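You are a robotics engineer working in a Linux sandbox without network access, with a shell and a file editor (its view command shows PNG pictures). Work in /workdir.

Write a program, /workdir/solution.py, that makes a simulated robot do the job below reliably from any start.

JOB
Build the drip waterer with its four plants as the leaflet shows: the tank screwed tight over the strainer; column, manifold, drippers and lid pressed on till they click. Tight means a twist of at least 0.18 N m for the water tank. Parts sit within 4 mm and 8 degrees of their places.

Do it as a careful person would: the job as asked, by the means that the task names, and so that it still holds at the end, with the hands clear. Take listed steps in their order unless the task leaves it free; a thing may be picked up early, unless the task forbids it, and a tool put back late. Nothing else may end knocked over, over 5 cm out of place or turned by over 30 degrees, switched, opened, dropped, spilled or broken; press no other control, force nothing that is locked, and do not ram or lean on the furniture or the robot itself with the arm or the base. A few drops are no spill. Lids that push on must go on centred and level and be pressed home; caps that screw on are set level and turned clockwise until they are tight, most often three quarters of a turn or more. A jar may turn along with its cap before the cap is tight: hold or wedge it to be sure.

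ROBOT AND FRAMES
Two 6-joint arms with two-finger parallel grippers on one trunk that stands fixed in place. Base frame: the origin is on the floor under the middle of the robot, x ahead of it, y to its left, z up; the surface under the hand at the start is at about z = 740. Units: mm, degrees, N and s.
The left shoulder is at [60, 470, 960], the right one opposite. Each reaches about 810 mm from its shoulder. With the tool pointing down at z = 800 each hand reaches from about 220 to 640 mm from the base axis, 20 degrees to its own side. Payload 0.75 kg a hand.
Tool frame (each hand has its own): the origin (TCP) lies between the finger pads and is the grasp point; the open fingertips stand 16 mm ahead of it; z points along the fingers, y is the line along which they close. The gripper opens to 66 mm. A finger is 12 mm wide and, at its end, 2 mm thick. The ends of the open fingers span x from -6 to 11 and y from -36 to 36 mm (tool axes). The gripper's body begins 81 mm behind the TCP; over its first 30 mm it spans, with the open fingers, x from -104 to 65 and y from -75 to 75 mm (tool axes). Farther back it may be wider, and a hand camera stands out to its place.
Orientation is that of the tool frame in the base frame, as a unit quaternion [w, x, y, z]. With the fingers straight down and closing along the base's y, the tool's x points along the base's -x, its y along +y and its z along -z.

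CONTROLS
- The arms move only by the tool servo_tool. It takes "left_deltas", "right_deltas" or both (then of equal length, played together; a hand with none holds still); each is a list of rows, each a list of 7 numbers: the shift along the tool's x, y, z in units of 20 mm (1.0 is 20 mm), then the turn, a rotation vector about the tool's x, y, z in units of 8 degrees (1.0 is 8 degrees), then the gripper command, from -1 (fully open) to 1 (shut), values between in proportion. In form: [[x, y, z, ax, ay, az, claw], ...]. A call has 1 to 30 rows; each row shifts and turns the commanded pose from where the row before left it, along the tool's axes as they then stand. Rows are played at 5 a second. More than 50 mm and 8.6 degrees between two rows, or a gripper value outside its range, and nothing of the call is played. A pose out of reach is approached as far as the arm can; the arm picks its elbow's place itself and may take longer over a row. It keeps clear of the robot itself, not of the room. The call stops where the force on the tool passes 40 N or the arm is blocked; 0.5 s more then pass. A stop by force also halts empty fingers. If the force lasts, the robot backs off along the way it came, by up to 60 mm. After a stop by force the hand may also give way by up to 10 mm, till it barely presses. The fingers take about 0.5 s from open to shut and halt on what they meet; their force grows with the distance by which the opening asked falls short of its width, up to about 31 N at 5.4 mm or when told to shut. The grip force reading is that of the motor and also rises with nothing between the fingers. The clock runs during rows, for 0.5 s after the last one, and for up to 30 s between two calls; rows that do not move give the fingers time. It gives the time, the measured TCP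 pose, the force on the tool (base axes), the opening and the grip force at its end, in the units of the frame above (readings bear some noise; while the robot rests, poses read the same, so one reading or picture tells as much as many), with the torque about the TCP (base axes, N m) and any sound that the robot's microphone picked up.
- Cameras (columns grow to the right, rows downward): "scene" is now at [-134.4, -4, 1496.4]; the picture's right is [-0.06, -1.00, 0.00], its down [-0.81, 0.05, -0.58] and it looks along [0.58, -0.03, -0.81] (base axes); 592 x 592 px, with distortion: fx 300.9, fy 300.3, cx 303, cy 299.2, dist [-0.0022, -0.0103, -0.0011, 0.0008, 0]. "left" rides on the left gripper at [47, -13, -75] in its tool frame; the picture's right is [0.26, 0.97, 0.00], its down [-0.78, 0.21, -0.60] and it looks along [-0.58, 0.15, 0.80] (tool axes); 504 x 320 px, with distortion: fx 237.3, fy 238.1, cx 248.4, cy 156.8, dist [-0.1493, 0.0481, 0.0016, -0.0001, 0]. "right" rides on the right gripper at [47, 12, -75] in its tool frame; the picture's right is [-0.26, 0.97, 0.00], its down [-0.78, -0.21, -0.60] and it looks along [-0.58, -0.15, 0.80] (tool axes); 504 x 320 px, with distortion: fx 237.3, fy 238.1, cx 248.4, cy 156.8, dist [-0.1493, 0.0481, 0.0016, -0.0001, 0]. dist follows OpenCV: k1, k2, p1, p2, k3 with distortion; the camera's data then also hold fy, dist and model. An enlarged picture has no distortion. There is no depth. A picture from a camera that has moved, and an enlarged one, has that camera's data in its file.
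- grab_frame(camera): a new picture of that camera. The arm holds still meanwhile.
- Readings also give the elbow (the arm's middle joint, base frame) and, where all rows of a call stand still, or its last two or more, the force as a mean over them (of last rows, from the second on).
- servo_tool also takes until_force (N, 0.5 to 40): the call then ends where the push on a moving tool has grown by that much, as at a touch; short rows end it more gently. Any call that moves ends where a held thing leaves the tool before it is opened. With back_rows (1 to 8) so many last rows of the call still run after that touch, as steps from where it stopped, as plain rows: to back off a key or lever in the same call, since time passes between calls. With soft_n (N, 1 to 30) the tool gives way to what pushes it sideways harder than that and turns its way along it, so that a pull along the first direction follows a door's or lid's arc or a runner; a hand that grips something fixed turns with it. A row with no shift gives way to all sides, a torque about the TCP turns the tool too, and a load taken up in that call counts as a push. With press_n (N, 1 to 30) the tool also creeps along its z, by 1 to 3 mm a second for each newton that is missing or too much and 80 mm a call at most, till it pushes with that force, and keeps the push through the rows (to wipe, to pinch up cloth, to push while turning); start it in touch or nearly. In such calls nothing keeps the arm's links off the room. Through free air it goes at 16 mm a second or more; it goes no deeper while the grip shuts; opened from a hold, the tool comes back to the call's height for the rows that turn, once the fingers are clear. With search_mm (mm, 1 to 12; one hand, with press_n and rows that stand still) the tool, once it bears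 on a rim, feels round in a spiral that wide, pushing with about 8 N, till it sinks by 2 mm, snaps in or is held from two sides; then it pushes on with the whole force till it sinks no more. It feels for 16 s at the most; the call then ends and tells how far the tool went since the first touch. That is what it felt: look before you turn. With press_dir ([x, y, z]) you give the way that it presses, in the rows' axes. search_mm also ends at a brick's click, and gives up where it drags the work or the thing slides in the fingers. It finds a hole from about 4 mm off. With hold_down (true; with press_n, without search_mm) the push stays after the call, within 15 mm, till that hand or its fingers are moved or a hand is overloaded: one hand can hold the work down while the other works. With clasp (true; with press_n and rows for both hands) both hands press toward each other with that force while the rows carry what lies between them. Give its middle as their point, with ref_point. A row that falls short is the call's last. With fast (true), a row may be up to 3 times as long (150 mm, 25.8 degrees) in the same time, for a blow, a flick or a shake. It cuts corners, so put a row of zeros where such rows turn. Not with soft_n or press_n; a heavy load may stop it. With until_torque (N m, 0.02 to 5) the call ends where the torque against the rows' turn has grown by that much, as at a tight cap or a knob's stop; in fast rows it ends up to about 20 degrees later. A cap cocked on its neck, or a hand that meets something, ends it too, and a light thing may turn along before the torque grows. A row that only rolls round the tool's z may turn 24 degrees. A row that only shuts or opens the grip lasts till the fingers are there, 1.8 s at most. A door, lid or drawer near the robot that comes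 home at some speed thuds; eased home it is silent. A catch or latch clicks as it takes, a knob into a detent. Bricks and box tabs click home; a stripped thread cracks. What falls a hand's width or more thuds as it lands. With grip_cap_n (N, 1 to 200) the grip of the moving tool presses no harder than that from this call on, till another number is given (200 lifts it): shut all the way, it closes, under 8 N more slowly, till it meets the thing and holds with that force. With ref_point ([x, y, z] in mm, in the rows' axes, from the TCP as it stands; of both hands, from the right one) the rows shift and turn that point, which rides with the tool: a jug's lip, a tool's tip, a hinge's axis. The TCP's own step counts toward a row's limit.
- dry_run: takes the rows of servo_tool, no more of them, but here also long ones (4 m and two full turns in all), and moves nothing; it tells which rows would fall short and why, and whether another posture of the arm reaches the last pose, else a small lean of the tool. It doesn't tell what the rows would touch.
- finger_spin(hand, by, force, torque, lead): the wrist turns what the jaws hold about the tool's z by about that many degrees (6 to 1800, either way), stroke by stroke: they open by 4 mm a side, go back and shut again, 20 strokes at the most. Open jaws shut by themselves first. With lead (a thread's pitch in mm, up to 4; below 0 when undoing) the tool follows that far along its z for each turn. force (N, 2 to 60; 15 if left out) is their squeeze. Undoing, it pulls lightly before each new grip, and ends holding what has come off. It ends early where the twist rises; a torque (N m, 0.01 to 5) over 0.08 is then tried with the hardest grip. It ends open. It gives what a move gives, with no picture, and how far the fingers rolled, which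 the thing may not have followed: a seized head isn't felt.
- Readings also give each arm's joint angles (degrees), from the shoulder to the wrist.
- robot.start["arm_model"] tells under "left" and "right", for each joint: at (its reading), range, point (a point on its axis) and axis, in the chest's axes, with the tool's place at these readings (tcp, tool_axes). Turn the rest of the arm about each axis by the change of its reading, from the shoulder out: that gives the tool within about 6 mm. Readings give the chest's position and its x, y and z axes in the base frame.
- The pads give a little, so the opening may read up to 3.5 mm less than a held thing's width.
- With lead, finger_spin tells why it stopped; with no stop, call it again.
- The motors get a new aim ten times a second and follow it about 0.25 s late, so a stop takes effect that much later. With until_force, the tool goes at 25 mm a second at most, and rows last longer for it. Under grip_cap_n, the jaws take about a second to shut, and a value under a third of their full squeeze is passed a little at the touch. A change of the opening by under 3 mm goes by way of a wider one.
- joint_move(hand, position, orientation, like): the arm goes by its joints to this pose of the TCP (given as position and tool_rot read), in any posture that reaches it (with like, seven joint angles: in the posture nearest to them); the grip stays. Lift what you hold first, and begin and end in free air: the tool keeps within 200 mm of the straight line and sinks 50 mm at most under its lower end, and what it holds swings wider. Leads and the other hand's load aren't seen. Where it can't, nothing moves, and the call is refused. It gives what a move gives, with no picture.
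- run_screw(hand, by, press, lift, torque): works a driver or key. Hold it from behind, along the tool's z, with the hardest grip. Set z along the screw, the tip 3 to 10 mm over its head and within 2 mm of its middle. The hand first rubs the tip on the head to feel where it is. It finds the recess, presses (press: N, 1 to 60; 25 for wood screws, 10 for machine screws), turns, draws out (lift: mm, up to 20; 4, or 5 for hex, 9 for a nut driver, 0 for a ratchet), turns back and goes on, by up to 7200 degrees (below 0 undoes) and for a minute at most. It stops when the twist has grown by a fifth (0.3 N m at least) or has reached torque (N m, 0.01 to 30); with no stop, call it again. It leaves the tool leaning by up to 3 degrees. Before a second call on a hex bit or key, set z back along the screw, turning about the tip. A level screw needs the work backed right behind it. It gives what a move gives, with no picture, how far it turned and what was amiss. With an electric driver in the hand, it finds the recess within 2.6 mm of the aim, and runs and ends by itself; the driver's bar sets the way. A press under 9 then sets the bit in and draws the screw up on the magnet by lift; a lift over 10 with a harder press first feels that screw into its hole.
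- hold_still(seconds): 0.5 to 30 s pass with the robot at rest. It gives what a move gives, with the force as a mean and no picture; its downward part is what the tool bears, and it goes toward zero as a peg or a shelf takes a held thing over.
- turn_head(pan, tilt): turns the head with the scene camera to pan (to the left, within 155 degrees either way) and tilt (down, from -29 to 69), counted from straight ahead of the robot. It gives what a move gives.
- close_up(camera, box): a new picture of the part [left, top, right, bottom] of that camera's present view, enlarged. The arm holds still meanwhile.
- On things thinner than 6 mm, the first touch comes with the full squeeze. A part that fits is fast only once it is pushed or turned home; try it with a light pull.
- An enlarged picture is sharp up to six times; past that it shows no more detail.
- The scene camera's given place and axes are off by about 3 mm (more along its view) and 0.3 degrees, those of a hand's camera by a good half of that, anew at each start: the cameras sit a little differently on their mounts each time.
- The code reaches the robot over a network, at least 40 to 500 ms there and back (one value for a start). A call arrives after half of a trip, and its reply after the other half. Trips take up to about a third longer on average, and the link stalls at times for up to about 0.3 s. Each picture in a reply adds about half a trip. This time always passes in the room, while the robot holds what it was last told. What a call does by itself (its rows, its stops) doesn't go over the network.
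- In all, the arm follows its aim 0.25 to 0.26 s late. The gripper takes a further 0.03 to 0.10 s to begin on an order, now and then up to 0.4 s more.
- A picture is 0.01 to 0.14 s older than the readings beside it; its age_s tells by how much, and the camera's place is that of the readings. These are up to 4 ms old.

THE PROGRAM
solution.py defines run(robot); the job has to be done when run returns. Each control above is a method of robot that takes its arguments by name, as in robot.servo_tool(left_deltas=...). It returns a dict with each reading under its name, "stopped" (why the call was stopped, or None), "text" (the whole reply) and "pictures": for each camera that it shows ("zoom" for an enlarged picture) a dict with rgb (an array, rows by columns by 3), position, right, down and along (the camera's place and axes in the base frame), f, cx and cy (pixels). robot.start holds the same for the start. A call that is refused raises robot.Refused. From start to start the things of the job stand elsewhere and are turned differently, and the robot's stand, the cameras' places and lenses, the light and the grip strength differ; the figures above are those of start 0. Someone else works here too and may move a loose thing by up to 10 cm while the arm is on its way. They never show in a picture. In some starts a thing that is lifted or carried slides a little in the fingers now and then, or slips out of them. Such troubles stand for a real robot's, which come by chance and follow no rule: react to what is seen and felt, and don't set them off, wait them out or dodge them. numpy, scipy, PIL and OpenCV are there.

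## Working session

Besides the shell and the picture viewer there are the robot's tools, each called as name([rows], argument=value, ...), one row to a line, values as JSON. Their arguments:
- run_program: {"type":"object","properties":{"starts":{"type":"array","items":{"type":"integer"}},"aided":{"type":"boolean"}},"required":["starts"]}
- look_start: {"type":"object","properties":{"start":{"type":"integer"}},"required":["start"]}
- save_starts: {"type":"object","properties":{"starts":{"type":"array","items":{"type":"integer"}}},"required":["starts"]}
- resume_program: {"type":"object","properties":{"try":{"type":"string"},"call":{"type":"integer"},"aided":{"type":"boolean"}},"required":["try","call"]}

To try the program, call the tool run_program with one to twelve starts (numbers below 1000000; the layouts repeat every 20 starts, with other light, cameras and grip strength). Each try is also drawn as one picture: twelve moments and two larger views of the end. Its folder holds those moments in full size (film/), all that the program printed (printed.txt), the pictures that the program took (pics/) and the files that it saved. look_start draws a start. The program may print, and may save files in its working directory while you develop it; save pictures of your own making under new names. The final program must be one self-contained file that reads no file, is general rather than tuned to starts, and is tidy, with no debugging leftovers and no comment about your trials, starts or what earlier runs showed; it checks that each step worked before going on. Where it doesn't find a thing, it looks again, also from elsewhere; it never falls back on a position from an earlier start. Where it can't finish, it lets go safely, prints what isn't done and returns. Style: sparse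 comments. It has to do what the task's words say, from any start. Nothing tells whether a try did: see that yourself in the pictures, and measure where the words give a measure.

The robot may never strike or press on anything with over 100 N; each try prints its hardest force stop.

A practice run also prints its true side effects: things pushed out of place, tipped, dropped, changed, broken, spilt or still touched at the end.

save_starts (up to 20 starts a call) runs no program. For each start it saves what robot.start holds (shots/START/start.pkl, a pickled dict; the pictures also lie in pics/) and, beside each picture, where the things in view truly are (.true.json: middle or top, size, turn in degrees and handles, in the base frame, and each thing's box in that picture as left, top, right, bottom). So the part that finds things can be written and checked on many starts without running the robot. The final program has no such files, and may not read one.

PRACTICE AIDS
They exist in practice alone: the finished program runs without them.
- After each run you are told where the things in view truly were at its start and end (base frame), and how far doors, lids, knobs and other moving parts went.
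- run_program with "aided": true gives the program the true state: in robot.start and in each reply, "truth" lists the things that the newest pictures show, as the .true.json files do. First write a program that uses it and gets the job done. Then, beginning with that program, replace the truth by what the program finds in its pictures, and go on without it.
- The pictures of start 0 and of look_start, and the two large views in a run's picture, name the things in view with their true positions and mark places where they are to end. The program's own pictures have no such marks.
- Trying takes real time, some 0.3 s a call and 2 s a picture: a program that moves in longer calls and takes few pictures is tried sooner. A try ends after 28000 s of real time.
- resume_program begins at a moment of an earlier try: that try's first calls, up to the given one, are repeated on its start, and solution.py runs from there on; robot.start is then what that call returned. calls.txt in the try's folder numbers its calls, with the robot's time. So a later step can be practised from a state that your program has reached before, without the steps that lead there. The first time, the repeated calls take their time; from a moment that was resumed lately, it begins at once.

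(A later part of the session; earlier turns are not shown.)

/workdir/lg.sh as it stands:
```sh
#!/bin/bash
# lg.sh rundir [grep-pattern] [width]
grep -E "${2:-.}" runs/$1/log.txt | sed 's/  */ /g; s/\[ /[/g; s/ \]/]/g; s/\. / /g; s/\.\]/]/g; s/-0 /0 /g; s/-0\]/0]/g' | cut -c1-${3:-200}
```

```bash
cd /workdir && cat src/g_job.py src/x_dev.py
```

```text
# --------------------------------------------------------------------- job

STROKE = 90.0
TIGHT = 0.25


@dataclass
class Plan:
    arm: Arm
    grasp: np.ndarray    # the hand in the part's frame
    seat: np.ndarray     # the part in the base's frame
    opening: float


def grasp_pose(kind, heading, lean):
    axes = leaning(heading, lean)
    return pose(UP * kind.grip - axes @ kind.pinch, axes)


def facing(arm, target, distance, lean, aside=0):
    """The pose in which a hand's camera has the target before it."""
    axes = leaning(arm.heading_to(target) + aside, lean)
    return pose(target - axes @ apply(arm.camera.local, [0, -0.1 * distance, distance]), axes)


class Job(World):

    def other(self, arm):
        return self.arms[arm is self.arms[0]]

    def obstacles(self, without=None):
        return np.concatenate([apply(b.pose, b.shape.cloud) for b in self.things if b is not without])

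    def strain(self, arm, T, opening, obstacles):
        """How awkward a pose of the hand is: stretched, near a straight wrist, or close to things."""
        stretch, hand = arm.stretch(T), hand_shape(arm.side, round(opening))
        if not 170 < stretch < 588 or apply(T, hand.vertices())[:, 2].min() < TABLE + 1:
            return np.inf
        points = apply(inverse(T), obstacles)
        away = np.linalg.norm(points, axis=1)
        cost = max(stretch - 510, 260 - stretch, 0) ** 2 / 2000
        for low, high, wanted in ((0, 28, 2.0), (28, 70, 7.0), (70, 190, 14.0)):
            zone = points[(away >= low) & (away < high) & (points[:, 2] < 30)]
            room = hand.distance(zone).min(initial=wanted) / wanted
            if room < 0.2:
                return np.inf
            cost += 8 * (1 - room) ** 2
        try:
            q = np.array([arm.solve(shifted(T, UP * z)) for z in (0, 35)]) / DEG
        except Trouble:
            return np.inf
        bend, swing = q[:, 4].min(), np.ptp(q[:, 3])
        spare = np.minimum(q - arm.limits[0] / DEG, arm.limits[1] / DEG - q).min(0)
        roll = spare[[3, 5]].min()
        if bend < 12 or roll < 8 or spare.min() < 0:
            return np.inf
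        return cost + (max(24 - bend, 0) ** 2 + max(28 - roll, 0) ** 2) / 80 + (swing / 20) ** 2 + (q[0, 4] / 70) ** 2

    def plan(self, part, place):
        kind, obstacles, options = part.kind, self.obstacles(part), []
        opening = min(kind.width + 14, OPEN)
        home = upright([*place, kind.seat])
        headings = range(0, 360, 90 if kind is COLUMN else 10)
        for arm in self.arms:
            for lean in kind.leans:
                picks, puts = ({h: self.strain(arm, T @ grasp_pose(kind, h, lean), opening, obstacles) for h in headings}
                               for T in (part.pose, self.base.pose @ home))
                if kind is TANK:
                    first = arm.heading_to(self.base.at) + STROKE / 2 - yaw_of(self.base.pose)
                    puts = {h: cost if abs(wrap(h - first)) <= 5 else np.inf for h, cost in puts.items()}
                options += [(picks[a] + puts[b], arm, lean, a, b) for a in headings for b in headings
                            if not kind.square or (a - b) % 90 == 0]
        cost, arm, lean, pick, put = min(options, key=lambda o: o[0])
        if cost == np.inf:
            raise Trouble(f"no hand can take the {kind.name} to its place")
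        return Plan(arm, grasp_pose(kind, pick, lean), home @ upright(0, put - pick), opening)

    def travel(self, arm, T):
        """Up, across above everything on the way, and down."""
        here = arm.hand.pose
        load = arm.hand.shape.vertices()
        if arm.held:
            load = np.r_[load, apply(arm.held.local, arm.held.shape.vertices())]
        hang = max(-(load @ arm.true_pose(q)[2, :3]).min() for q in [arm.q] + arm.path_through([T]))
        points, way = self.obstacles(arm.held) - here[:3, 3] * [1, 1, 0], (T - here)[:2, 3]
        along = np.clip(points[:, :2] @ way / max(way @ way, 1), 0, 1)
        near = np.linalg.norm(points[:, :2] - along[:, None] * way, axis=1) < 125
        height = points[near, 2].max(initial=TABLE) + hang + 18
        raised = [shifted(P, UP * (height - P[2, 3])) for P in (here, T) if P[2, 3] < height - 2]
        arm.move(*raised, T)

    def park(self, arm):
        self.travel(arm, pose([340, arm.shoulder[1], 1010], leaning(0, 0)))

    def watch(self, part, plan):
        """Points the other hand's camera at the part's place, from as near as is safe."""
        arm, seat = self.other(plan.arm), self.base.pose @ plan.seat
        worker = apply(seat @ plan.grasp, plan.arm.hand.shape.cloud)
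        worker = np.concatenate([worker + UP * z for z in (0, 40, 80, 120)])
        for distance in range(250, 400, 20):
            T = facing(arm, apply(seat, UP * part.kind.top / 2), distance, 33)
            if hand_shape(arm.side, OPEN).distance(apply(inverse(T), worker)).min() > 40:
                break
        arm.opening = OPEN
        if norm(T[:3, 3] - arm.hand.at) > 20:
            self.travel(arm, T)

    def prepare(self):
        for arm in self.arms:
            arm.move(pose([340, arm.shoulder[1], 1010], leaning(0, 0)), free=False)
            arm.resync()
        self.turn_head(0, 47)
        self.survey()
        for arm, board in zip(self.arms, self.boards):
            self.travel(arm, facing(arm, self.base.at, 290, 20))
            self.align_camera(arm)
            for target, distance, lean, aside in ((self.base.at, 290, 20, 0), (board.at, 270, 0, 0),
                                                  (self.base.at + 60 * UP, 170, 30, 30)):
                self.travel(arm, facing(arm, target, distance, lean, aside))
                self.look([self.view(arm.camera)], {})
            self.park(arm)

    def pick(self, part, plan):
        arm, kind = plan.arm, part.kind
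        arm.opening = plan.opening
        above = UP * (kind.top - kind.grip + 24)
        T = part.pose @ plan.grasp
        self.travel(arm, shifted(T, above - 20 * T[:3, 2]))
        views = [self.view(arm.camera), self.view(self.head, part.at + UP * 30, 110)]
        fit = self.look(views, {part: part.leeway(3, 0.5, 0.3, 2)})
        if fit.support(part)[0] < 0.35:
            raise Trouble(f"the {kind.name} is not where it was")
        T = part.pose @ plan.grasp
        arm.move(shifted(T, above), shifted(T, 6 * UP), step=12)
        arm.move(T, step=3)
        fit = self.look([self.view(arm.camera)], {part: part.leeway(1.5, 0.3, 0.3, 1)})
        if fit.support(part)[0] < 0.35:
            raise Trouble(f"the {kind.name} is not where it was")
        arm.settle(part.pose @ plan.grasp, kind.pinch, 1.0, 1.2 if kind.pinch is TIPS else 2.5)
        arm.grip(0)
        if not -4.5 < arm.gap - kind.width < 2.5:
            raise Trouble(f"the fingers missed the {kind.name}")
        part.attach(arm.hand)
        arm.held = part
        here = arm.hand.pose
        arm.move(shifted(here, UP * 30), step=3, free=False)

    def inspect(self, part, plan, wide):
        """Measures the held part against the base with both hands' cameras."""
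        centre = apply(self.base.pose @ plan.seat, UP * part.kind.top / 2)
        views = [self.view(plan.arm.camera), self.view(self.other(plan.arm).camera, centre, 85)]
        if wide:
            views.append(self.view(self.head, self.base.at + 40 * UP, 130))
        return self.look(views, {part: part.leeway(2, 2, 3, 3), self.base: spread(1.5, 1.5, 0, 0, 0, 1)})

    def aim(self, part, plan, height):
        return shifted(self.base.pose @ plan.seat, UP * height) @ inverse(part.local)

    def offset(self, part, plan):
        return twist_to(self.base.pose @ plan.seat, part.pose)

    def align(self, part, plan):
        arm, clear = plan.arm, part.kind.depth + 4
        self.travel(arm, self.aim(part, plan, clear + 12))
        for attempt in range(5):
            self.inspect(part, plan, attempt == 0)
            off = self.offset(part, plan)
            if attempt and norm(off[:2]) < 1.5 and norm(off[3:]) < 1.5 * DEG:
                break
            arm.move(self.aim(part, plan, clear), step=4)
            arm.settle(self.aim(part, plan, clear), part.local[:3, 3])
        arm.settle(self.aim(part, plan, self.offset(part, plan)[2]), part.local[:3, 3])

    def lower(self, part, plan):
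        """Feeds the part down its axis, bearing on it and stirring a little wherever it sticks."""
        arm, kind, force, stuck = plan.arm, part.kind, 0.0, False
        self.heard = ""
        while force <= kind.push and "snap" not in self.heard:
            height = self.offset(part, plan)[2]
            T = self.aim(part, plan, max(height - 4, min(height - 1, 0)))
            stir = [shifted(T, [x, y, 0]) for x, y in compass(0.8) if stuck and height > 3]
            arm.press(arm.path_through(stir + [T], 2.5), kind.pinch, force)
            sunk = height - self.offset(part, plan)[2]
            stuck = sunk < 1
            force = force + 2.5 if stuck or height < -3 else max(force - 0.5 * max(sunk - 3, 0), 0)
        arm.relax()


    def release(self, part, plan):
        plan.arm.held = None
        part.attach(self.base)
        plan.arm.grip(plan.opening)

    def withdraw(self, part, plan):
        plan.arm.move(shifted(plan.arm.hand.pose, UP * (part.kind.top - part.kind.grip + 24)), step=8)

    def screw(self, tank, plan):
        """Turns the tank clockwise, a quarter turn a grip, till two grips in a row find it tight."""
        arm, stops = plan.arm, 0
        first = heading_of(arm.hand.pose)
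        for _ in range(20):
            axis, start = upright(tank.at), arm.hand.pose
            path = [arm.solve(axis @ upright(0, -turn) @ inverse(axis) @ start) for turn in np.linspace(0, STROKE, 23)[1:]]
            stops = stops + 1 if arm.twist(path, TIGHT) else 0
            arm.relax()
            self.release(tank, plan)
            if stops:
                arm.resync()
            self.inspect(tank, plan, False)
            height = self.offset(tank, plan)[2]
            tank.local = shifted(plan.seat, UP * height)
            if stops > 1 and height < 0.9:
                return
            grips = [upright(tank.at) @ grasp_pose(TANK, heading, TANK.leans[0])
                     for heading in np.linspace(heading_of(arm.hand.pose), first, 4)[1:]]
            arm.move(*grips)
            arm.settle(grips[-1], TANK.pinch)
            arm.grip(0)
        raise Trouble("the tank did not come tight")

    def install(self, part, place):
        plan = self.plan(part, place)
        self.pick(part, plan)
        self.watch(part, plan)
        self.align(part, plan)
        self.lower(part, plan)
        if part.kind is TANK:
            self.screw(part, plan)
        else:
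            self.release(part, plan)
        self.withdraw(part, plan)
        part.local = plan.seat
        fit = self.inspect(part, plan, True)
        off = self.offset(part, plan)
        if fit.support(part)[0] < 0.35 or norm(off[:3]) > 3.5 or (part.kind.clicks and "snap" not in self.heard):
            raise Trouble(f"the {part.name} is not home")
        part.local, part.place = plan.seat, place

import pickle, time, traceback
np.set_printoptions(suppress=True, linewidth=200, precision=2)
OUT = open('log.txt', 'w'); T0 = time.time(); FITS = []; NCALL = [0]; NFIT = [0]; KEEP = False; CALLS = []
def log(*a):
    print(f'[{NCALL[0]}]', *a, file=OUT, flush=True)
def tw(t): return f'{t[:3].round(1)}{(t[3:]/DEG).round(1)}'
def overlay(fit):
    ims = []
    for t, w in fit.tally:
        k = 1.5 if t.view.size[1] < 400 else 480 / t.view.size[1]
        im = cv2.resize((255 * (t.view.rgb / 255) ** .7).astype('uint8'), None, fx=k, fy=k, interpolation=cv2.INTER_CUBIC)
        for p, ww in zip(t.view.project(t.points()), w):
            cv2.circle(im, tuple(int(c) for c in np.rint(((p + .5) * k - .5) * 16)), 12, (0, 255, 0) if ww > .4 else (255, 0, 255), -1, cv2.LINE_AA, 4)
        if t.view.size[1] < 400: im = im[::-1, ::-1]
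        ims.append(np.pad(im[:480], ((0, 480 - len(im[:480])), (0, 0), (0, 0))))
    return np.concatenate(ims, 1)[:, :, ::-1]
_vinit = View.__init__
def vinit(self, camera, picture):
    _vinit(self, camera, picture); self.picture = picture
View.__init__ = vinit
_fit = World.fit
def fit(self, views, free, *a, **k):
    t = time.process_time(); NFIT[0] += 1
    if KEEP: pickle.dump(dict(views=[(v.camera.name, {**v.picture, 'rgb': cv2.imencode('.png', v.picture['rgb'])[1]}) for v in views], bodies=[(id(b), b.name, b.local, id(b.parent), free.get(b)) for b in self.things + [self.head] + [x for arm in self.arms for x in (arm.hand, arm.camera)]], gaps=[arm.gap for arm in self.arms]), open(f'fit{NFIT[0]:03d}.pkl', 'wb'))
    f = _fit(self, views, free, *a, **k)
    d = (f.root @ f.x).reshape(-1, 6)
    log(f'FIT{NFIT[0]} {time.process_time()-t:.1f}s', ' '.join(f'{v.camera.name}:{f.support(view=v)[0]:.2f}' for v in views), '|', ' '.join(f'{b.name}{tw(x)}' + ('' if 'hand' in b.name or b.shape is None else '(' + ','.join('%.2f/%d' % f.support(b, v) for v in views) + ')') for b, x in list(zip(f.free, d))[-4:]))
    if f.tally: cv2.imwrite(f'fit{NFIT[0]:03d}.jpg', overlay(f), [cv2.IMWRITE_JPEG_QUALITY, 88])
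    return f
World.fit = fit
class Spy:
    def __init__(s, robot): s._r = robot; s.start = robot.start; s.Refused = robot.Refused; s.truth = None; s.time = 0
    def __getattr__(s, n):
        def f(**k):
            try: r = getattr(s._r, n)(**k)
            except s.Refused as e: log('REFUSED', n, e); raise
            NCALL[0] += 1
            if n == 'joint_move': log('  jump', r['time'], (np.array(r[k['hand'] + '_joint angles']) - k['like']).round(2), np.round(k['like']))
            if r.get('truth'): s.truth = r['truth']
            odd = [l for l in r['text'].split('\n') if l and not l.startswith(('time', 'left_', 'right_', 'chest', 'head pan', 'right joints', 'left joints', 'truth'))]
            if n not in ('close_up', 'grab_frame') and (odd or r['stopped']): log('!!', n, r.get('time'), odd)
            s.last = r; s.time = r.get('time', s.time)
            return r
        return f
_follow = Arm.follow
def follow(self, path, *a, **k):
    q0 = self.q
    try: return _follow(self, path, *a, **k)
    finally:
        CALLS.append((self.side, q0, path[-1], self.q, self.trim.copy()))
        log('  mv', self.side[0], len(path), self.hand.at.round(1), 'err', tw(twist_to(self.true_pose(path[-1]), self.hand.pose)), 'q', (self.q / DEG).round(0), 'F', self.force.round(0), 'gap', self.gap)
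Arm.follow = follow
_press = Arm.press
def press(self, path, point, force, *a, **k):
    r = _press(self, path, point, force, *a, **k); q = path[-1]
    log('  press', round(force, 1), 'z', apply(self.hand.pose, point)[2].round(1), 'err', (apply(self.hand.pose, point) - apply(self.true_pose(q), point)).round(1), (twist_to(self.true_pose(q), self.hand.pose)[3:] / DEG).round(1), 'F', self.force.round(0), self.torque[2], 'gap', self.gap)
    return r
Arm.press = press
_plan = Job.plan
def plan(self, part, place):
    t = time.process_time(); p = _plan(self, part, place); o = []
    for T in (part.pose @ p.grasp, self.base.pose @ p.seat @ p.grasp):
        o.append(f'{T[:3,3].round()} head {np.arctan2(T[1,2],T[0,2])/DEG:.0f} lean {np.arccos(-T[2,2])/DEG:.0f} str {p.arm.stretch(T):.0f} cost {self.strain(p.arm,T,p.opening,self.obstacles(part)):.1f}')
    log('PLAN', part.name, p.arm.side, o, f'{time.process_time()-t:.1f}s wall {time.time()-T0:.0f}')
    return p
Job.plan = plan
def after(name):
    f = getattr(Job, name)
    def g(self, part, plan, *a, **k):
        r = f(self, part, plan, *a, **k); log(name.upper(), part.name, tw(self.offset(part, plan)), 'inhand', tw(twist_to(inverse(plan.grasp), inverse(plan.arm.hand.pose) @ part.pose)) if plan.arm.held else '', 't', self.robot.time); return r
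    setattr(Job, name, g)
for _n in ('align', 'lower', 'inspect', 'pick'): after(_n)
def state(job):
    return dict(head=job.head.local, base=job.base.local, boards=[b.local for b in job.boards],
                parts=[(p.name, p.local, p.parent and p.parent.name, p.place) for p in job.parts],
                arms=[{k: getattr(a, k) for k in ('zero', 'points', 'axes', 'tool', 'shoulder', 'wrist', 'errors', 'doubt', 'command', 'trim', 'trim_doubt', 'opening')} | {'cam': a.camera.local} for a in job.arms], lenses=job.lenses)
def checkpoint(job, name):
    pickle.dump(state(job), open(f'state_{NCALL[0]}.pkl', 'wb')); log('CHECKPOINT', name)
def restore(job, s):
    job.head.local, job.base.local, job.lenses = s['head'], s['base'], s['lenses']
    job.boards = [Body('board', sh, T) for (sh, _), T in zip(BOARDS, s['boards'])]
    for a, d in zip(job.arms, s['arms']):
        a.camera.local = d['cam']; a.__dict__.update(d); a.read(job.robot.start)
    for name, T, parent, place in s['parts']:
        p = Part([k for k in KINDS if k.name == name][0], T); p.place = place; job.parts.append(p)
        p.parent = {None: None, 'base': job.base, **{a.hand.name: a.hand for a in job.arms}}[parent]
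        for a in job.arms:
            if p.parent is a.hand: a.held = p
def run(robot):
    spy = Spy(robot)
    try:
        if STATE:
            import base64
            s, st = pickle.loads(base64.b64decode(STATE)); spy.start = st; job = Job(spy); spy.start = robot.start; restore(job, s); NCALL[0] = s['n']
        else: job = Job(spy)
        main(job)
    except BaseException:
        log(traceback.format_exc()); print(traceback.format_exc()[-150:])
    log(f'END wall {time.time()-T0:.0f} cpu {time.process_time():.0f}'); pickle.dump(CALLS, open('calls.pkl', 'wb'))
```

View /workdir/start0/pics/000_scene.png

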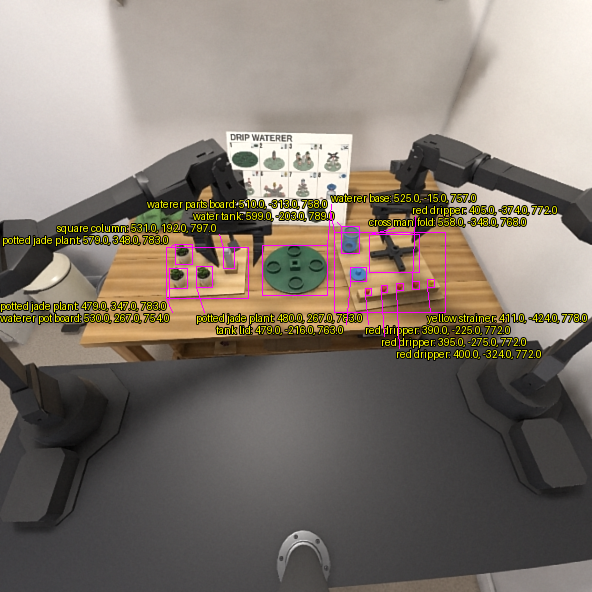

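```bash
cd /workdir && ls runs/ runs/019_start2 | head -80; ls runs/019_start2/film; cat t6.py lib.py mont.py
```

```text
runs/:
002_start0
003_start0
004_start0
006_start0
006_start8
007_start1
008_start0
009_start0
010_start0
011_start0
012_start0
013_start0
014_start0
015_start0
016_start0
017_start0
018_start0
019_start2
019_start3
019_start4
019_start5
019_start6
019_start7
020_start3
021_start3

runs/019_start2:
calls.pkl
calls.txt
film
film.png
fit001.jpg
fit001.pkl
fit002.jpg
fit002.pkl
fit003.jpg
fit003.pkl
fit004.jpg
fit004.pkl
fit005.jpg
fit005.pkl
fit006.jpg
fit006.pkl
fit007.jpg
fit007.pkl
fit008.jpg
fit008.pkl
fit009.jpg
fit009.pkl
fit010.jpg
fit010.pkl
fit011.jpg
fit011.pkl
fit012.jpg
fit012.pkl
fit013.jpg
fit013.pkl
fit014.jpg
fit014.pkl
fit015.jpg
fit015.pkl
fit016.jpg
fit016.pkl
fit017.jpg
fit017.pkl
fit018.jpg
fit018.pkl
fit019.jpg
fit019.pkl
fit020.jpg
fit020.pkl
fit021.jpg
fit021.pkl
fit022.jpg
fit022.pkl
fit023.jpg
fit023.pkl
fit024.jpg
fit024.pkl
00_0s.png
01_40s.png
02_83s.png
03_125s.png
04_180s.png
05_250s.png
06_356s.png
07_500s.png
08_694s.png
09_816s.png
10_956s.png
11_1096s.png
# offline test of survey + planner with run 006 pictures
from lib import *
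log,pics=pickle.load(open(f'runs/006_start{sys.argv[1]}/log.pkl','rb'))
class Rb: pass
r=Rb(); r.start=pickle.load(open(f'shots/{sys.argv[1]}/start.pkl','rb'))
j=Job(r); j.head.local=camera_pose(pics[1]['pic']); j.overview=lambda:[View(j.head,p['pic']) for p in pics[1:4]]
def put(a,q): a.q=q; a.hand.local=a.true_pose(a.q)
for a in j.arms: put(a,a.solve(pose([340,a.shoulder[1],1010],leaning(0,0))))
t=time.time(); j.survey()
PATH=[]
def follow(a,path,free=True): PATH[:]=path; put(a,path[-1])
Arm.follow=follow
for kind in KINDS:
  for place in sorted(kind.places,key=lambda p:-norm(apply(j.base.pose,[*p,0])-j.arms[kind is not POT].shoulder)):
    part=min([p for p in j.parts if p.kind is kind and p.place is None],key=lambda p:norm(p.at-j.arms[kind is not POT].shoulder))
    t=time.time(); p=j.plan(part,place); o=[]
    for T in (part.pose @ p.grasp, j.base.pose @ p.seat @ p.grasp):
        j.travel(p.arm,shifted(T,30*UP)); tilt=max(tilt_of(p.arm.true_pose(q)@inverse(p.grasp)) for q in PATH)
        o.append(f'h {np.arctan2(T[1,2],T[0,2])/DEG:.0f} l {np.arccos(-T[2,2])/DEG:.0f} s {p.arm.stretch(T):.0f} c {j.strain(p.arm,T,p.opening,j.obstacles(part)):.1f} {(p.arm.solve(T)[3:]/DEG).round()} n {len(PATH)} e {norm(twist_to(p.arm.hand.pose,shifted(T,30*UP))):.2f} |')
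    print(kind.name,p.arm.side,*o,'tilt',round(tilt),round(time.time()-t,1))
    part.parent,part.local,part.place=j.base,p.seat,place
import pickle,time,glob,sys
for _f in sorted(glob.glob('/workdir/src/[a-w]_*.py')): exec(compile(open(_f).read(),_f,'exec'))
from mont import mont
np.set_printoptions(suppress=True,linewidth=200,precision=2)
def draw(fit,k=2,gamma=.7):
    out=[]
    for t,w in fit.tally:
        im=cv2.resize((255*(t.view.rgb/255)**gamma).astype('uint8'),None,fx=k,fy=k,interpolation=cv2.INTER_CUBIC)
        for p,ww in zip(t.view.project(t.points()),w):
            cv2.circle(im,tuple(int(c) for c in np.rint(((p+.5)*k-.5)*16)),16,(0,255,0) if ww>.4 else (255,0,255),-1,cv2.LINE_AA,4)
        out.append(im)
    return out
import sys
from PIL import Image, ImageDraw
def mont(files,out,cols=3,w=None,label=True):
    ims=[Image.open(f).convert('RGB') if isinstance(f,str) else Image.fromarray(f) for f in files]
    if w: ims=[i.resize((w,int(i.height*w/i.width)),Image.LANCZOS) for i in ims]
    W=max(i.width for i in ims);H=max(i.height for i in ims)
    M=Image.new('RGB',(W*cols,H*((len(ims)+cols-1)//cols)))
    for k,i in enumerate(ims):
        M.paste(i,((k%cols)*W,(k//cols)*H))
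        if label and isinstance(files[k],str): ImageDraw.Draw(M).text(((k%cols)*W+2,(k//cols)*H+2),files[k].split('/')[-1],fill=(255,0,255))
    M.save(out)
if __name__=='__main__':
    mont(sys.argv[4:],sys.argv[1],int(sys.argv[2]),int(sys.argv[3]) or None)
```

View /workdir/runs/019_start2/film.png

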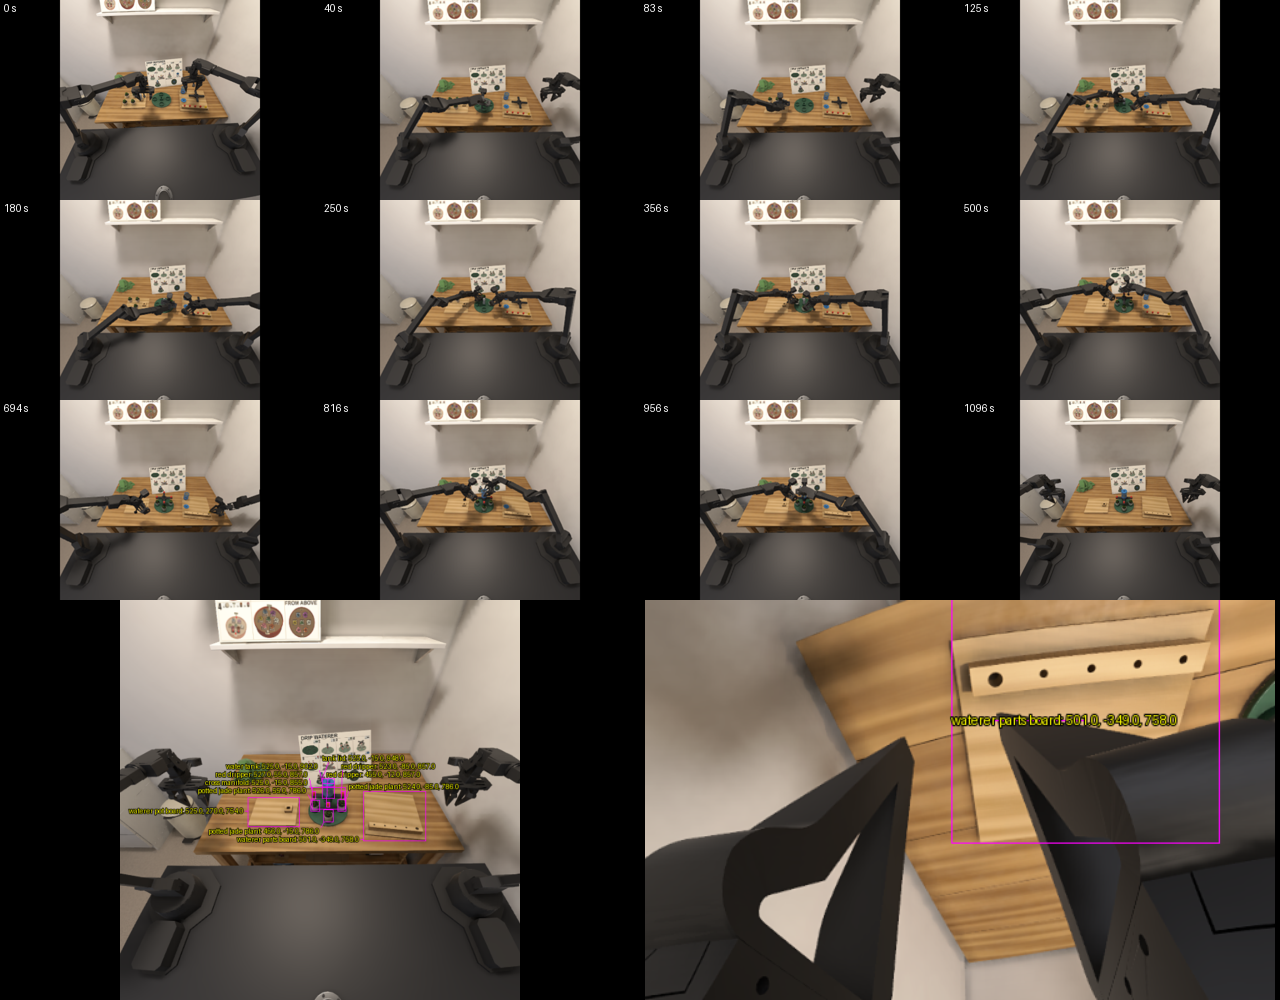

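```bash
cd /workdir && ./lg.sh 019_start4 . 220 | tail -22; echo; ./lg.sh 019_start7 . 220 | tail -14
```

```text
[100] LOWER pot [1.7 -1.2 3.5][0 -0.2 0.1] inhand [-0.1 0.8 -1.7][-0.1 0.2 0.1] t 178.8
[102] mv l 9 [521.3 -88.1 854] err [-0.8 -0.4 -1.1][0.1 0.2 -0.2] q [59 61 48 -65 35 81] F [1 -2 -4] gap 60.1
[105] FIT17 0.7s left:0.77 right:0.82 scene:0.70 | pot[1.2 -1 0.7][-0.1 0 0](0.72/19,0.89/105,0.00/0) base[0.4 -0.1 0][0 0 -0.3](0.87/90,0.80/521,0.70/99) left hand[0.3 -0.1 0][0 0 0] right hand[0.2 0.4 0.2][0 0 -0.1]
[105] INSPECT pot [1.2 -1 0.7][-0.1 0 0] inhand t 183.4
[106] CHECKPOINT pot
[106] PLAN pot left ['[464 269 794] head 30 lean 60 str 390 cost 0.7', '[595 -10 797] head -70 lean 60 str 576 cost 2.9'] 1.0s wall 228
[107] mv l 20 [448.5 259.3 860.1] err [-0.9 -0.6 1.4][-0.1 -0.1 0] q [52 28 115 -76 60 136] F [2 -2 1] gap 60.1
[109] FIT18 0.2s left:0.82 scene:0.75 | pot[-0.3 0.3 0][0 0 0](0.95/15,0.00/0) left hand[-0.6 -0.3 0.2][0.1 0 0]
[110] mv l 9 [463 269.9 798] err [-1.2 1.1 -1.6][0.2 0.2 -0.2] q [49 38 113 -83 57 145] F [-6 8 2] gap 60.1
[111] mv l 3 [463.5 269.2 793.7] err [-0.7 0.3 0.1][0.1 0 0] q [49 39 113 -83 57 145] F [-2 6 1] gap 60.1
[112] FIT19 0.2s left:0.81 | pot[0.4 -0.7 0.2][0 0.3 0](0.79/198) left hand[0.5 -1.1 0.3][0.2 -0.1 0.2]
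[114] mv l 13 [465 267.5 823.7] err [0.7 -0.3 -0.5][0 -0.1 0.1] q [49 34 114 -81 58 141] F [4 -2 -5] gap 44.5
[114] PICK pot [-126.7 286.3 26.4][0.1 0.2 100.3] inhand [0.1 0 0.4][0.1 0.4 0.1] t 203.1
[115] mv r 9 [470.8 -90.9 858.9] err [-0.9 1 -1.2][-0.2 0 0.3] q [44 29 94 -6 24 9] F [-5 -4 -2] gap 65.9
[116] !! servo_tool 208.3 ['stopped in row 8 (left hand): the held thing left the tool; the commanded pose is now the measured one']
[117] jump 209.1 [0.01 1.32 0 0.31 0.54 -0.07 -0.17] [48 18 0 111 -72 57 121]
[117] mv l 33 [472.9 256.7 919.8] err [-122 266.3 94.6][1.1 2.8 97] q [48 19 111 -72 57 120] F [-1 1 -3] gap 0.0
[117] TROUBLE the left arm was stopped on its way [0.0, 65.9]
[118] CHECKPOINT trouble
[123] FIT20 1.1s scene:0.72 scene:0.80 scene:0.76 left:0.26 right:0.66 | base[-0.4 0 0][0 0 0.2](0.00/0,0.86/645,0.00/0,0.00/0,0.76/340)
[123] TRUTH []
[123] END wall 270 cpu 26

[218] PLAN manifold right ['[545 -378 795] head 39 lean 45 str 376 cost 0.4', '[522 -20 882] head 50 lean 45 str 509 cost 0.2'] 2.9s wall 522
[219] mv r 21 [533.8 -388.2 836] err [-0.4 -1 -1.5][-0.2 0.1 -0.2] q [-2 24 115 86 29 -111] F [7 -1 0] gap 44.0
[221] FIT34 0.6s right:0.66 scene:0.75 | manifold[-0.3 -0.1 0][0.1 0 0](0.68/270,0.75/782) right hand[0.5 -2.8 3.7][-0.1 -0.3 -0.2]
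[222] mv r 6 [543.6 -378.4 798] err [-1.3 0.1 -3.5][-0.1 0.6 0.1] q [0 32 113 95 28 -120] F [-10 -2 2] gap 44.0
[223] mv r 2 [545 -377.8 795.3] err [0.1 0.7 -0.2][0 -0.1 0.2] q [0 33 113 98 28 -123] F [5 -2 0] gap 44.0
[224] FIT35 0.3s right:0.55 | manifold[0.3 0.4 0][-0.2 0 0](0.66/439) right hand[-0.1 0 -0.6][0 0.1 -0.1]
[226] !! servo_tool 382.3 ['stopped in row 15 (right hand): the held thing left the tool; the commanded pose is now the measured one']
[227] jump 383.1 [-0.04 1.32 0 0.05 -0.16 0.06 -0.07] [0 26 0 113 88 28 -112]
[227] mv r 13 [544 -377.3 825] err [-0.7 0.4 0.9][0 0.1 0] q [0 28 113 88 28 -112] F [4 0 -3] gap 0.0
[227] TROUBLE the right arm was stopped on its way [60.4, 0.0]
[228] CHECKPOINT trouble
[233] FIT36 1.7s scene:0.77 scene:0.74 scene:0.70 left:0.66 right:0.30 | base[0.2 0.1 0][0 0 -0.3](0.00/0,0.79/534,0.00/0,0.68/135,0.57/131)
[233] TRUTH []
[233] END wall 557 cpu 49
```

```bash
cd /workdir && for s in 2 3 5; do echo == $s; ./lg.sh 019_start$s '!!|INSPECT tank' 170 | grep -v 'heard: snap' | tail -9; done; echo; ./lg.sh 019_start6 . 200 | tail -12; cat m5.py | head -50
```

```text
== 2
[554] INSPECT tank [-0.4 0.2 2.3][0 0.3 0] inhand t 959.0
[564] INSPECT tank [-0.4 0.2 1.5][0 0.4 0] inhand t 979.9
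[576] INSPECT tank [-0.3 0.2 0.7][0 0.3 0] inhand t 1001.9
[581] !! servo_tool 1013.9 ['stopped in row 3 (right hand): the torque grew by the amount asked; the commanded pose is now the measured one']
[582] !! servo_tool 1014.9 ['heard: pop']
[586] INSPECT tank [0 -0.3 0.5][-0.4 0.1 0] inhand t 1017.3
[590] !! servo_tool 1024.9 ['stopped in row 4 (right hand): the torque grew by the amount asked; the commanded pose is now the measured one']
[595] INSPECT tank [0 0.1 0.5][0.1 0 0] inhand t 1028.3
[599] INSPECT tank [-0.1 0.1 0.6][0 -0.1 0] inhand t 1032.4
== 3
[567] INSPECT tank [-0.6 0.4 2.7][0.1 0.5 0] inhand t 1193.5
[575] INSPECT tank [0.3 -0.1 1.6][-0.1 -0.2 0] inhand t 1213.4
[582] INSPECT tank [0.6 -0.3 0.7][-0.2 -0.3 0] inhand t 1231.5
[590] !! servo_tool 1254.0 ['stopped in row 10 (right hand): the torque grew by the amount asked; the commanded pose is now the measured one']
[595] INSPECT tank [0 -0.1 0.5][-0.1 0.2 0] inhand t 1258.3
[603] !! servo_tool 1276.0 ['stopped in row 3 (right hand): the torque grew by the amount asked; the commanded pose is now the measured one']
[604] !! servo_tool 1277.4 ['heard: pop']
[608] INSPECT tank [0 -0.2 0.5][-0.2 0.5 0] inhand t 1280.2
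[612] INSPECT tank [0.5 0.1 0.7][-0.1 0.3 0] inhand t 1285.6
== 5
[507] INSPECT tank [-0.6 0.4 3.2][0.2 0.4 0] inhand t 987.3
[514] INSPECT tank [-0.6 0.3 2.5][0.1 0.3 0] inhand t 1007.0
[521] INSPECT tank [0.3 -0.2 1.1][0.1 0.2 0] inhand t 1027.5
[528] INSPECT tank [-0.6 0.3 0.9][0.2 0.4 0] inhand t 1048.9
[531] !! servo_tool 1059.5 ['heard: pop', 'stopped in row 5 (right hand): the torque grew by the amount asked; the commanded pose is now the measured one']
[536] INSPECT tank [0 -0.2 0.3][0.2 0 0] inhand t 1063.6
[541] !! servo_tool 1073.8 ['stopped in row 4 (right hand): the torque grew by the amount asked; the commanded pose is now the measured one']
[546] INSPECT tank [0.1 -0.1 0.4][0 0.2 0] inhand t 1077.7
[550] INSPECT tank [-0.1 -0.1 0.3][0.2 -0.1 0] inhand t 1082.3

[522] FIT73 0.7s right:0.61 left:0.71 | tank[0 0 -0.1][0 0 0](0.59/417,0.80/317) base[0 0 0][0 0 0](0.00/0,0.59/99) left hand[-0.1 0.2 -0.2][0 -0.1 -0.1] right hand[0 -0.3 0.3][0 0 -0.1]
[522] INSPECT tank [0.5 0 37.4][-0.2 -0.2 0.4] inhand [0.3 -0.7 0.1][0.5 0.4 0.4] t 841.6
[522] ALIGN tank [0.5 0 37.4][-0.2 -0.2 0.4] inhand [0.3 -0.7 0.1][0.5 0.4 0.4] t 841.6
[523] !! servo_tool 844.3 ['stops so far: 1, the hardest at 40 N', 'stopped in row 4 (right hand): the force on the tool passed its limit at 40 N (the readings are from after the stop); the commanded 
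[524] jump 845.2 [-0.04 1.1 0 0.9 -0.43 -0.24 -0.07] [35 49 0 39 34 69 -65]
[524] !! joint_move 845.2 ['stops so far: 1, the hardest at 40 N']
[524] TROUBLE the right arm was stopped on its way [66.0, 51.6]
[525] !! hold_still 846.3 ['stops so far: 1, the hardest at 40 N']
[525] CHECKPOINT trouble
[530] FIT74 1.4s scene:0.88 scene:0.64 scene:0.36 left:0.65 right:0.54 | base[0.8 -0.1 0][0 0 1.2](0.00/0,0.73/494,0.00/0,0.65/185,0.00/0)
[530] TRUTH []
[530] END wall 1247 cpu 110
def main(job):
    global KEEP
    KEEP = True
    tank = [p for p in job.parts if p.kind is TANK][0]; tank.local = upright([0, 0, TANK.seat])
    job.arms[1].move(shifted(job.arms[1].hand.pose, UP * 55), step=8)
    job.call('hold_still', seconds=.5); checkpoint(job, 'lid')
    job.install([p for p in job.parts if p.kind is LID][0], (0, 0))
    for a in job.arms: job.park(a)
```

```bash
cd /workdir && ./lg.sh 016_start0 'TURN|STEP|turn|step' 150 | head -60; head -30 m3.py
```

```text
[649] TURN 1 9 jt [-3.28 0.22 -4.49 -0.07 -4 -0.02] T [-0.43 0.38 0.29] lag [0 0 0][-0.1 0 0] base [526.5 -13.8 740] 0.1
[651] TURN 1 18 jt [-2.82 -0.68 -4.86 0.02 -3.58 -0.1] T [-0.28 0.26 0.27] lag [0.3 0 -0.1][0 0.1 0.5] base [526.5 -13.9 740] 0.1
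[653] TURN 1 27 jt [-2.74 -0.62 -4.27 -0.17 -2.85 -0.06] T [-0.37 0.34 0.19] lag [0.5 0 -0.1][-0.1 0.1 0.6] base [526.5 -13.8 740] 0.2
[655] TURN 1 36 jt [-1.47 -0.36 -4.53 -0.05 -2.95 -0.05] T [-0.12 0.18 0.13] lag [0.5 0.1 -0.2][-0.1 0.2 0.3] base [526.5 -13.8 740] 0.2
[657] TURN 1 45 jt [-0.44 -0.68 -3.52 0 -2.23 0.05] T [0.09 0.04 0.02] lag [0.4 0 -0.2][-0.1 0 -0.2] base [526.4 -13.8 740] 0.1
[659] TURN 1 54 jt [-0.61 -1.24 4.03 0.22 2.97 0.06] T [0.26 0.03 0.12] lag [0.6 0.1 -0.5][0 0.1 0.1] base [526.5 -13.8 740] 0.1
[661] TURN 1 63 jt [-1.84 0.25 4.68 0.21 3.27 0] T [0.23 0.06 0.2] lag [-0.2 -0.3 -0.6][0.1 0 0.2] base [526.5 -13.9 740] 0.1
[663] TURN 1 72 jt [-2.17 0.52 4.78 0.33 3.54 0.02] T [0.28 -0.03 0.19] lag [-0.3 -0.3 -0.7][0 0 0] base [526.4 -13.9 740] 0.1
[665] TURN 1 81 jt [-2.98 1.43 5.18 0.41 4.01 -0.03] T [0.23 0.08 0.24] lag [-0.4 -0.4 -0.9][0.1 -0.1 0.2] base [526.4 -13.9 740] 0.1
[667] TURN 1 90 jt [-3.75 1.54 5.41 0.36 4.93 -0.03] T [0.22 0.07 0.23] lag [-0.2 -0.4 -1][0.2 0 -0.1] base [526.4 -14 740] 0.1
[678] TURN 2 9 jt [-3.18 -0.79 -5.54 0.34 -4.62 -0.05] T [-0.06 0.25 0.27] lag [0 0 0][0 -0.1 0.5] base [526.5 -13.8 740] 0.1
[680] TURN 2 18 jt [-2.98 -0.56 -4.93 0.02 -3.66 -0.08] T [-0.3 0.31 0.28] lag [0.1 0 0][0 0 0.5] base [526.5 -13.8 740] 0.1
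[682] TURN 2 27 jt [-2.23 -0.08 -4.39 -0.03 -3.04 -0.06] T [-0.28 0.33 0.22] lag [0.3 0.2 0.1][-0.1 0.1 0.4] base [526.5 -13.8 740] 0.1
[684] TURN 2 36 jt [-1.31 -0.97 -4.92 0 -2.94 -0.05] T [-0.28 0.32 0.15] lag [0.4 0.3 -0.1][-0.1 0.1 0.5] base [526.6 -13.8 740] 0.1
[686] TURN 2 45 jt [-0.4 -0.46 -4.53 0.03 -2.56 0.05] T [-0.39 0.54 0.02] lag [0.2 0.5 0.2][-0.1 0 0] base [526.5 -13.8 740] 0.1
[688] TURN 2 54 jt [-0.34 -0.02 3.35 0.07 2.21 -0.06] T [0.1 -0.04 0.12] lag [0.2 0.1 0][0 0.1 0.4] base [526.5 -13.9 740] 0.1
[690] TURN 2 63 jt [-2.03 0.24 4.81 0.18 3.36 0] T [0.22 0.05 0.19] lag [-0.1 0.1 -0.4][0.1 0 0] base [526.5 -13.9 740] 0.1
[692] TURN 2 72 jt [-2.48 1.07 5.07 0.27 3.56 0.01] T [0.29 -0.09 0.19] lag [-0.2 0 -0.4][0.1 0.2 0.1] base [526.4 -13.9 740] 0.1
[694] TURN 2 81 jt [-2.77 0.85 5 0.39 4.05 0.01] T [0.27 0.02 0.22] lag [0 0.1 -0.5][0.1 0.1 0] base [526.4 -13.9 740] 0.1
[696] TURN 2 90 jt [-2.85 0.57 4.76 0.31 4.54 -0.01] T [0.27 -0.08 0.24] lag [-0.1 -0.1 -0.7][0.2 0.1 0.3] base [526.4 -14 740] 0.1
[706] TURN 3 9 jt [-3.32 -0.71 -4.98 0.21 -4.28 -0.12] T [0.06 0.15 0.3] lag [0 0.2 0.1][-0.1 0 0.6] base [526.6 -13.8 740] 0.1
[708] TURN 3 18 jt [-3.42 -0.09 -4.71 -0.1 -3.74 -0.07] T [-0.3 0.29 0.25] lag [0 0.1 0.1][-0.2 0 0.4] base [526.6 -13.8 740] 0.1
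[710] TURN 3 27 jt [-1.87 -0.25 -4.79 0.07 -3.23 -0.05] T [-0.33 0.34 0.2] lag [0.2 0.1 0.1][0 -0.1 0.4] base [526.6 -13.9 740] 0.1
[712] TURN 3 36 jt [-0.77 -0.26 -5.15 0.1 -3.16 -0.05] T [-0.34 0.37 0.16] lag [0.2 0.2 0][0.1 -0.2 0.6] base [526.5 -13.9 740] 0.1
[714] TURN 3 45 jt [-0.55 -0.54 -5.34 -0.12 -3.2 -0.05] T [-0.31 0.24 0.03] lag [0 -0.1 0.3][0.2 -0.3 0.4] base [526.5 -13.9 740] 0.1
[716] TURN 3 54 jt [-0.36 -1.12 0.36 -0.25 0.64 -0.14] T [-0.27 -0.02 -0.01] lag [0 0 0][0.1 -0.4 0.1] base [526.5 -13.9 740] 0.1
[718] TURN 3 63 jt [-1.91 0.33 4.15 0 2.68 -0.01] T [0.4 -0.35 0.17] lag [0.1 -0.1 -0.1][0 0 0.3] base [526.4 -14 740] 0.1
[720] TURN 3 72 jt [-2.8 0.71 4.44 0.01 3.18 -0.06] T [0.26 -0.19 0.24] lag [-0.2 -0.2 -0.5][0 0 0.6] base [526.4 -14 740] 0.1
[722] TURN 3 81 jt [-1.94 0.62 4.28 0.31 3.46 -0.1] T [0.09 0.05 0.22] lag [-0.3 -0.2 -0.7][0 0 0.7] base [526.4 -13.9 740] 0.0
[724] TURN 3 90 jt [-3.18 1.01 4.61 0.05 4.13 -0.1] T [0.19 -0.25 0.28] lag [-0.1 -0.3 -0.3][0.1 0 0.8] base [526.4 -14 740] 0.1
[734] TURN 4 9 jt [-3.6 -0.05 -5.01 0.13 -4.58 -0.05] T [-0.05 0.19 0.23] lag [0.2 0.1 0.1][0.1 0 0.7] base [526.5 -13.8 740] 0.1
[736] TURN 4 18 jt [-2.01 0.29 -4.49 0.34 -3.64 -0.02] T [0.09 0.22 0.24] lag [0.4 0.6 0.1][-0.1 0 0.6] base [526.5 -13.7 740] 0.1
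[738] TURN 4 27 jt [-2.19 0.95 -4.16 -0.06 -3.12 -0.04] T [-0.36 0.38 0.2] lag [0.5 0.2 0.1][0.1 0 0.3] base [526.5 -13.8 740] 0.1
[740] TURN 4 36 jt [-1.83 0.06 -4.85 -0.1 -3.14 -0.03] T [-0.32 0.34 0.12] lag [0.5 0.6 0][0 0 0.4] base [526.5 -13.8 740] 0.1
[742] TURN 4 45 jt [-0.92 0.19 -4.3 -0.16 -2.63 -0.03] T [-0.36 0.35 0.04] lag [0.4 0.1 0.2][0.1 -0.2 0.4] base [526.5 -13.9 740] 0.1
[744] TURN 4 54 jt [-1.36 0.31 5.05 -0.06 3.27 -0.07] T [0.14 -0.15 0.11] lag [0.6 0.2 0][0.2 -0.1 0.4] base [526.5 -13.8 740] 0.1
[746] TURN 4 63 jt [-1.89 0.3 4.39 0.12 2.87 0] T [0.43 -0.22 0.24] lag [0.6 0.5 -0.1][0 -0.1 0.3] base [526.4 -13.9 740] 0.1
[748] TURN 4 72 jt [-2.25 -0.01 3.6 0.01 2.7 -0.13] T [0.28 -0.13 0.36] lag [0.3 0.1 -0.2][0.1 -0.2 0.4] base [526.4 -13.9 740] 0.1
[750] TURN 4 81 jt [-3.14 0.59 4.35 0.08 3.38 -0.15] T [0.42 -0.16 0.53] lag [0.1 0 -0.3][0.1 -0.2 0.7] base [526.4 -13.9 740] 0.0
[752] TURN 4 90 jt [-3.39 0.52 4.16 0.1 3.67 -0.15] T [0.59 -0.21 0.7] lag [0.1 -0.1 -0.5][0 -0.2 0.8] base [526.4 -13.9 740] 0.0
[764] TURN 5 9 jt [-2.67 0.31 -6.03 0.25 -5.09 -0.56] T [-0.05 0.34 1.03] lag [-0.9 2.7 -0.4][-0.1 -1.4 2] base [526.3 -14 740] 0.0
[766] TURN 5 18 jt [-3.89 1.66 -5.62 -0.26 -5.02 -0.41] T [-0.08 0.1 0.61] lag [4 -0.2 -0.3][0.1 -1.3 0.9] base [529.8 -19.4 740] -4.4
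[768] TURN 5 27 jt [-3.74 2.15 -5.52 -0.35 -4.6 -0.37] T [-0.08 0.17 0.59] lag [7.6 -3.8 0.4][0 -1.3 0.6] base [531.1 -24.7 740] -8.1
[770] TURN 5 36 jt [-3.33 1.53 -5.25 -0.45 -3.83 -0.43] T [-0.02 0.34 0.8] lag [8.7 -6.5 0.1][-0.6 -1.4 0.7] base [529.5 -29.1 740] -11.8
def jt(arm):
    J = arm.forward(arm.q)[1]
    return J.T @ np.r_[arm.force / 1000, arm.torque]
def main(job):
    global KEEP
    KEEP = True
    kind = TANK; place = (0, 0)
    part = [p for p in job.parts if p.kind is kind][0]
    plan = job.plan(part, place); arm = plan.arm
    T = job.base.pose @ plan.seat @ plan.grasp
    h0 = arm.heading_to(job.base.at) + 45
    plan.seat = plan.seat @ upright(0, h0 - np.arctan2(T[1, 2], T[0, 2]) / DEG)
    job.pick(part, plan); job.watch(part, plan)
    job.travel(arm, job.aim(part, plan, 48)); job.inspect(part, plan, True)
    arm.move(job.aim(part, plan, 36), step=4); arm.settle(job.aim(part, plan, 36), part.local[:3, 3]); job.inspect(part, plan, False)
    arm.move(job.aim(part, plan, 18), step=4); arm.settle(job.aim(part, plan, 18), part.local[:3, 3]); job.inspect(part, plan, False)
    arm.settle(job.aim(part, plan, 18), part.local[:3, 3])
    log('aligned', tw(job.offset(part, plan)))
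    job.lower(part, plan); log('lowered', tw(job.offset(part, plan)))
    job.inspect(part, plan, False); log('seen', tw(job.offset(part, plan)))
    job.call('hold_still', seconds=.5); checkpoint(job, 'set')
    y0 = yaw_of(job.base.pose)
    for stroke in range(8):
        z = job.offset(part, plan)[2]
        axis = upright(apply(job.base.pose, UP * (kind.seat + z)))
        at = lambda h: axis @ grasp_pose(kind, h, 40)
        if stroke:
            arm.move(*[at(h) for h in np.arange(h0 - 60, h0 + 1, 30)]); arm.settle(at(h0), kind.pinch)
            arm.grip(0)
        start = arm.hand.pose
```

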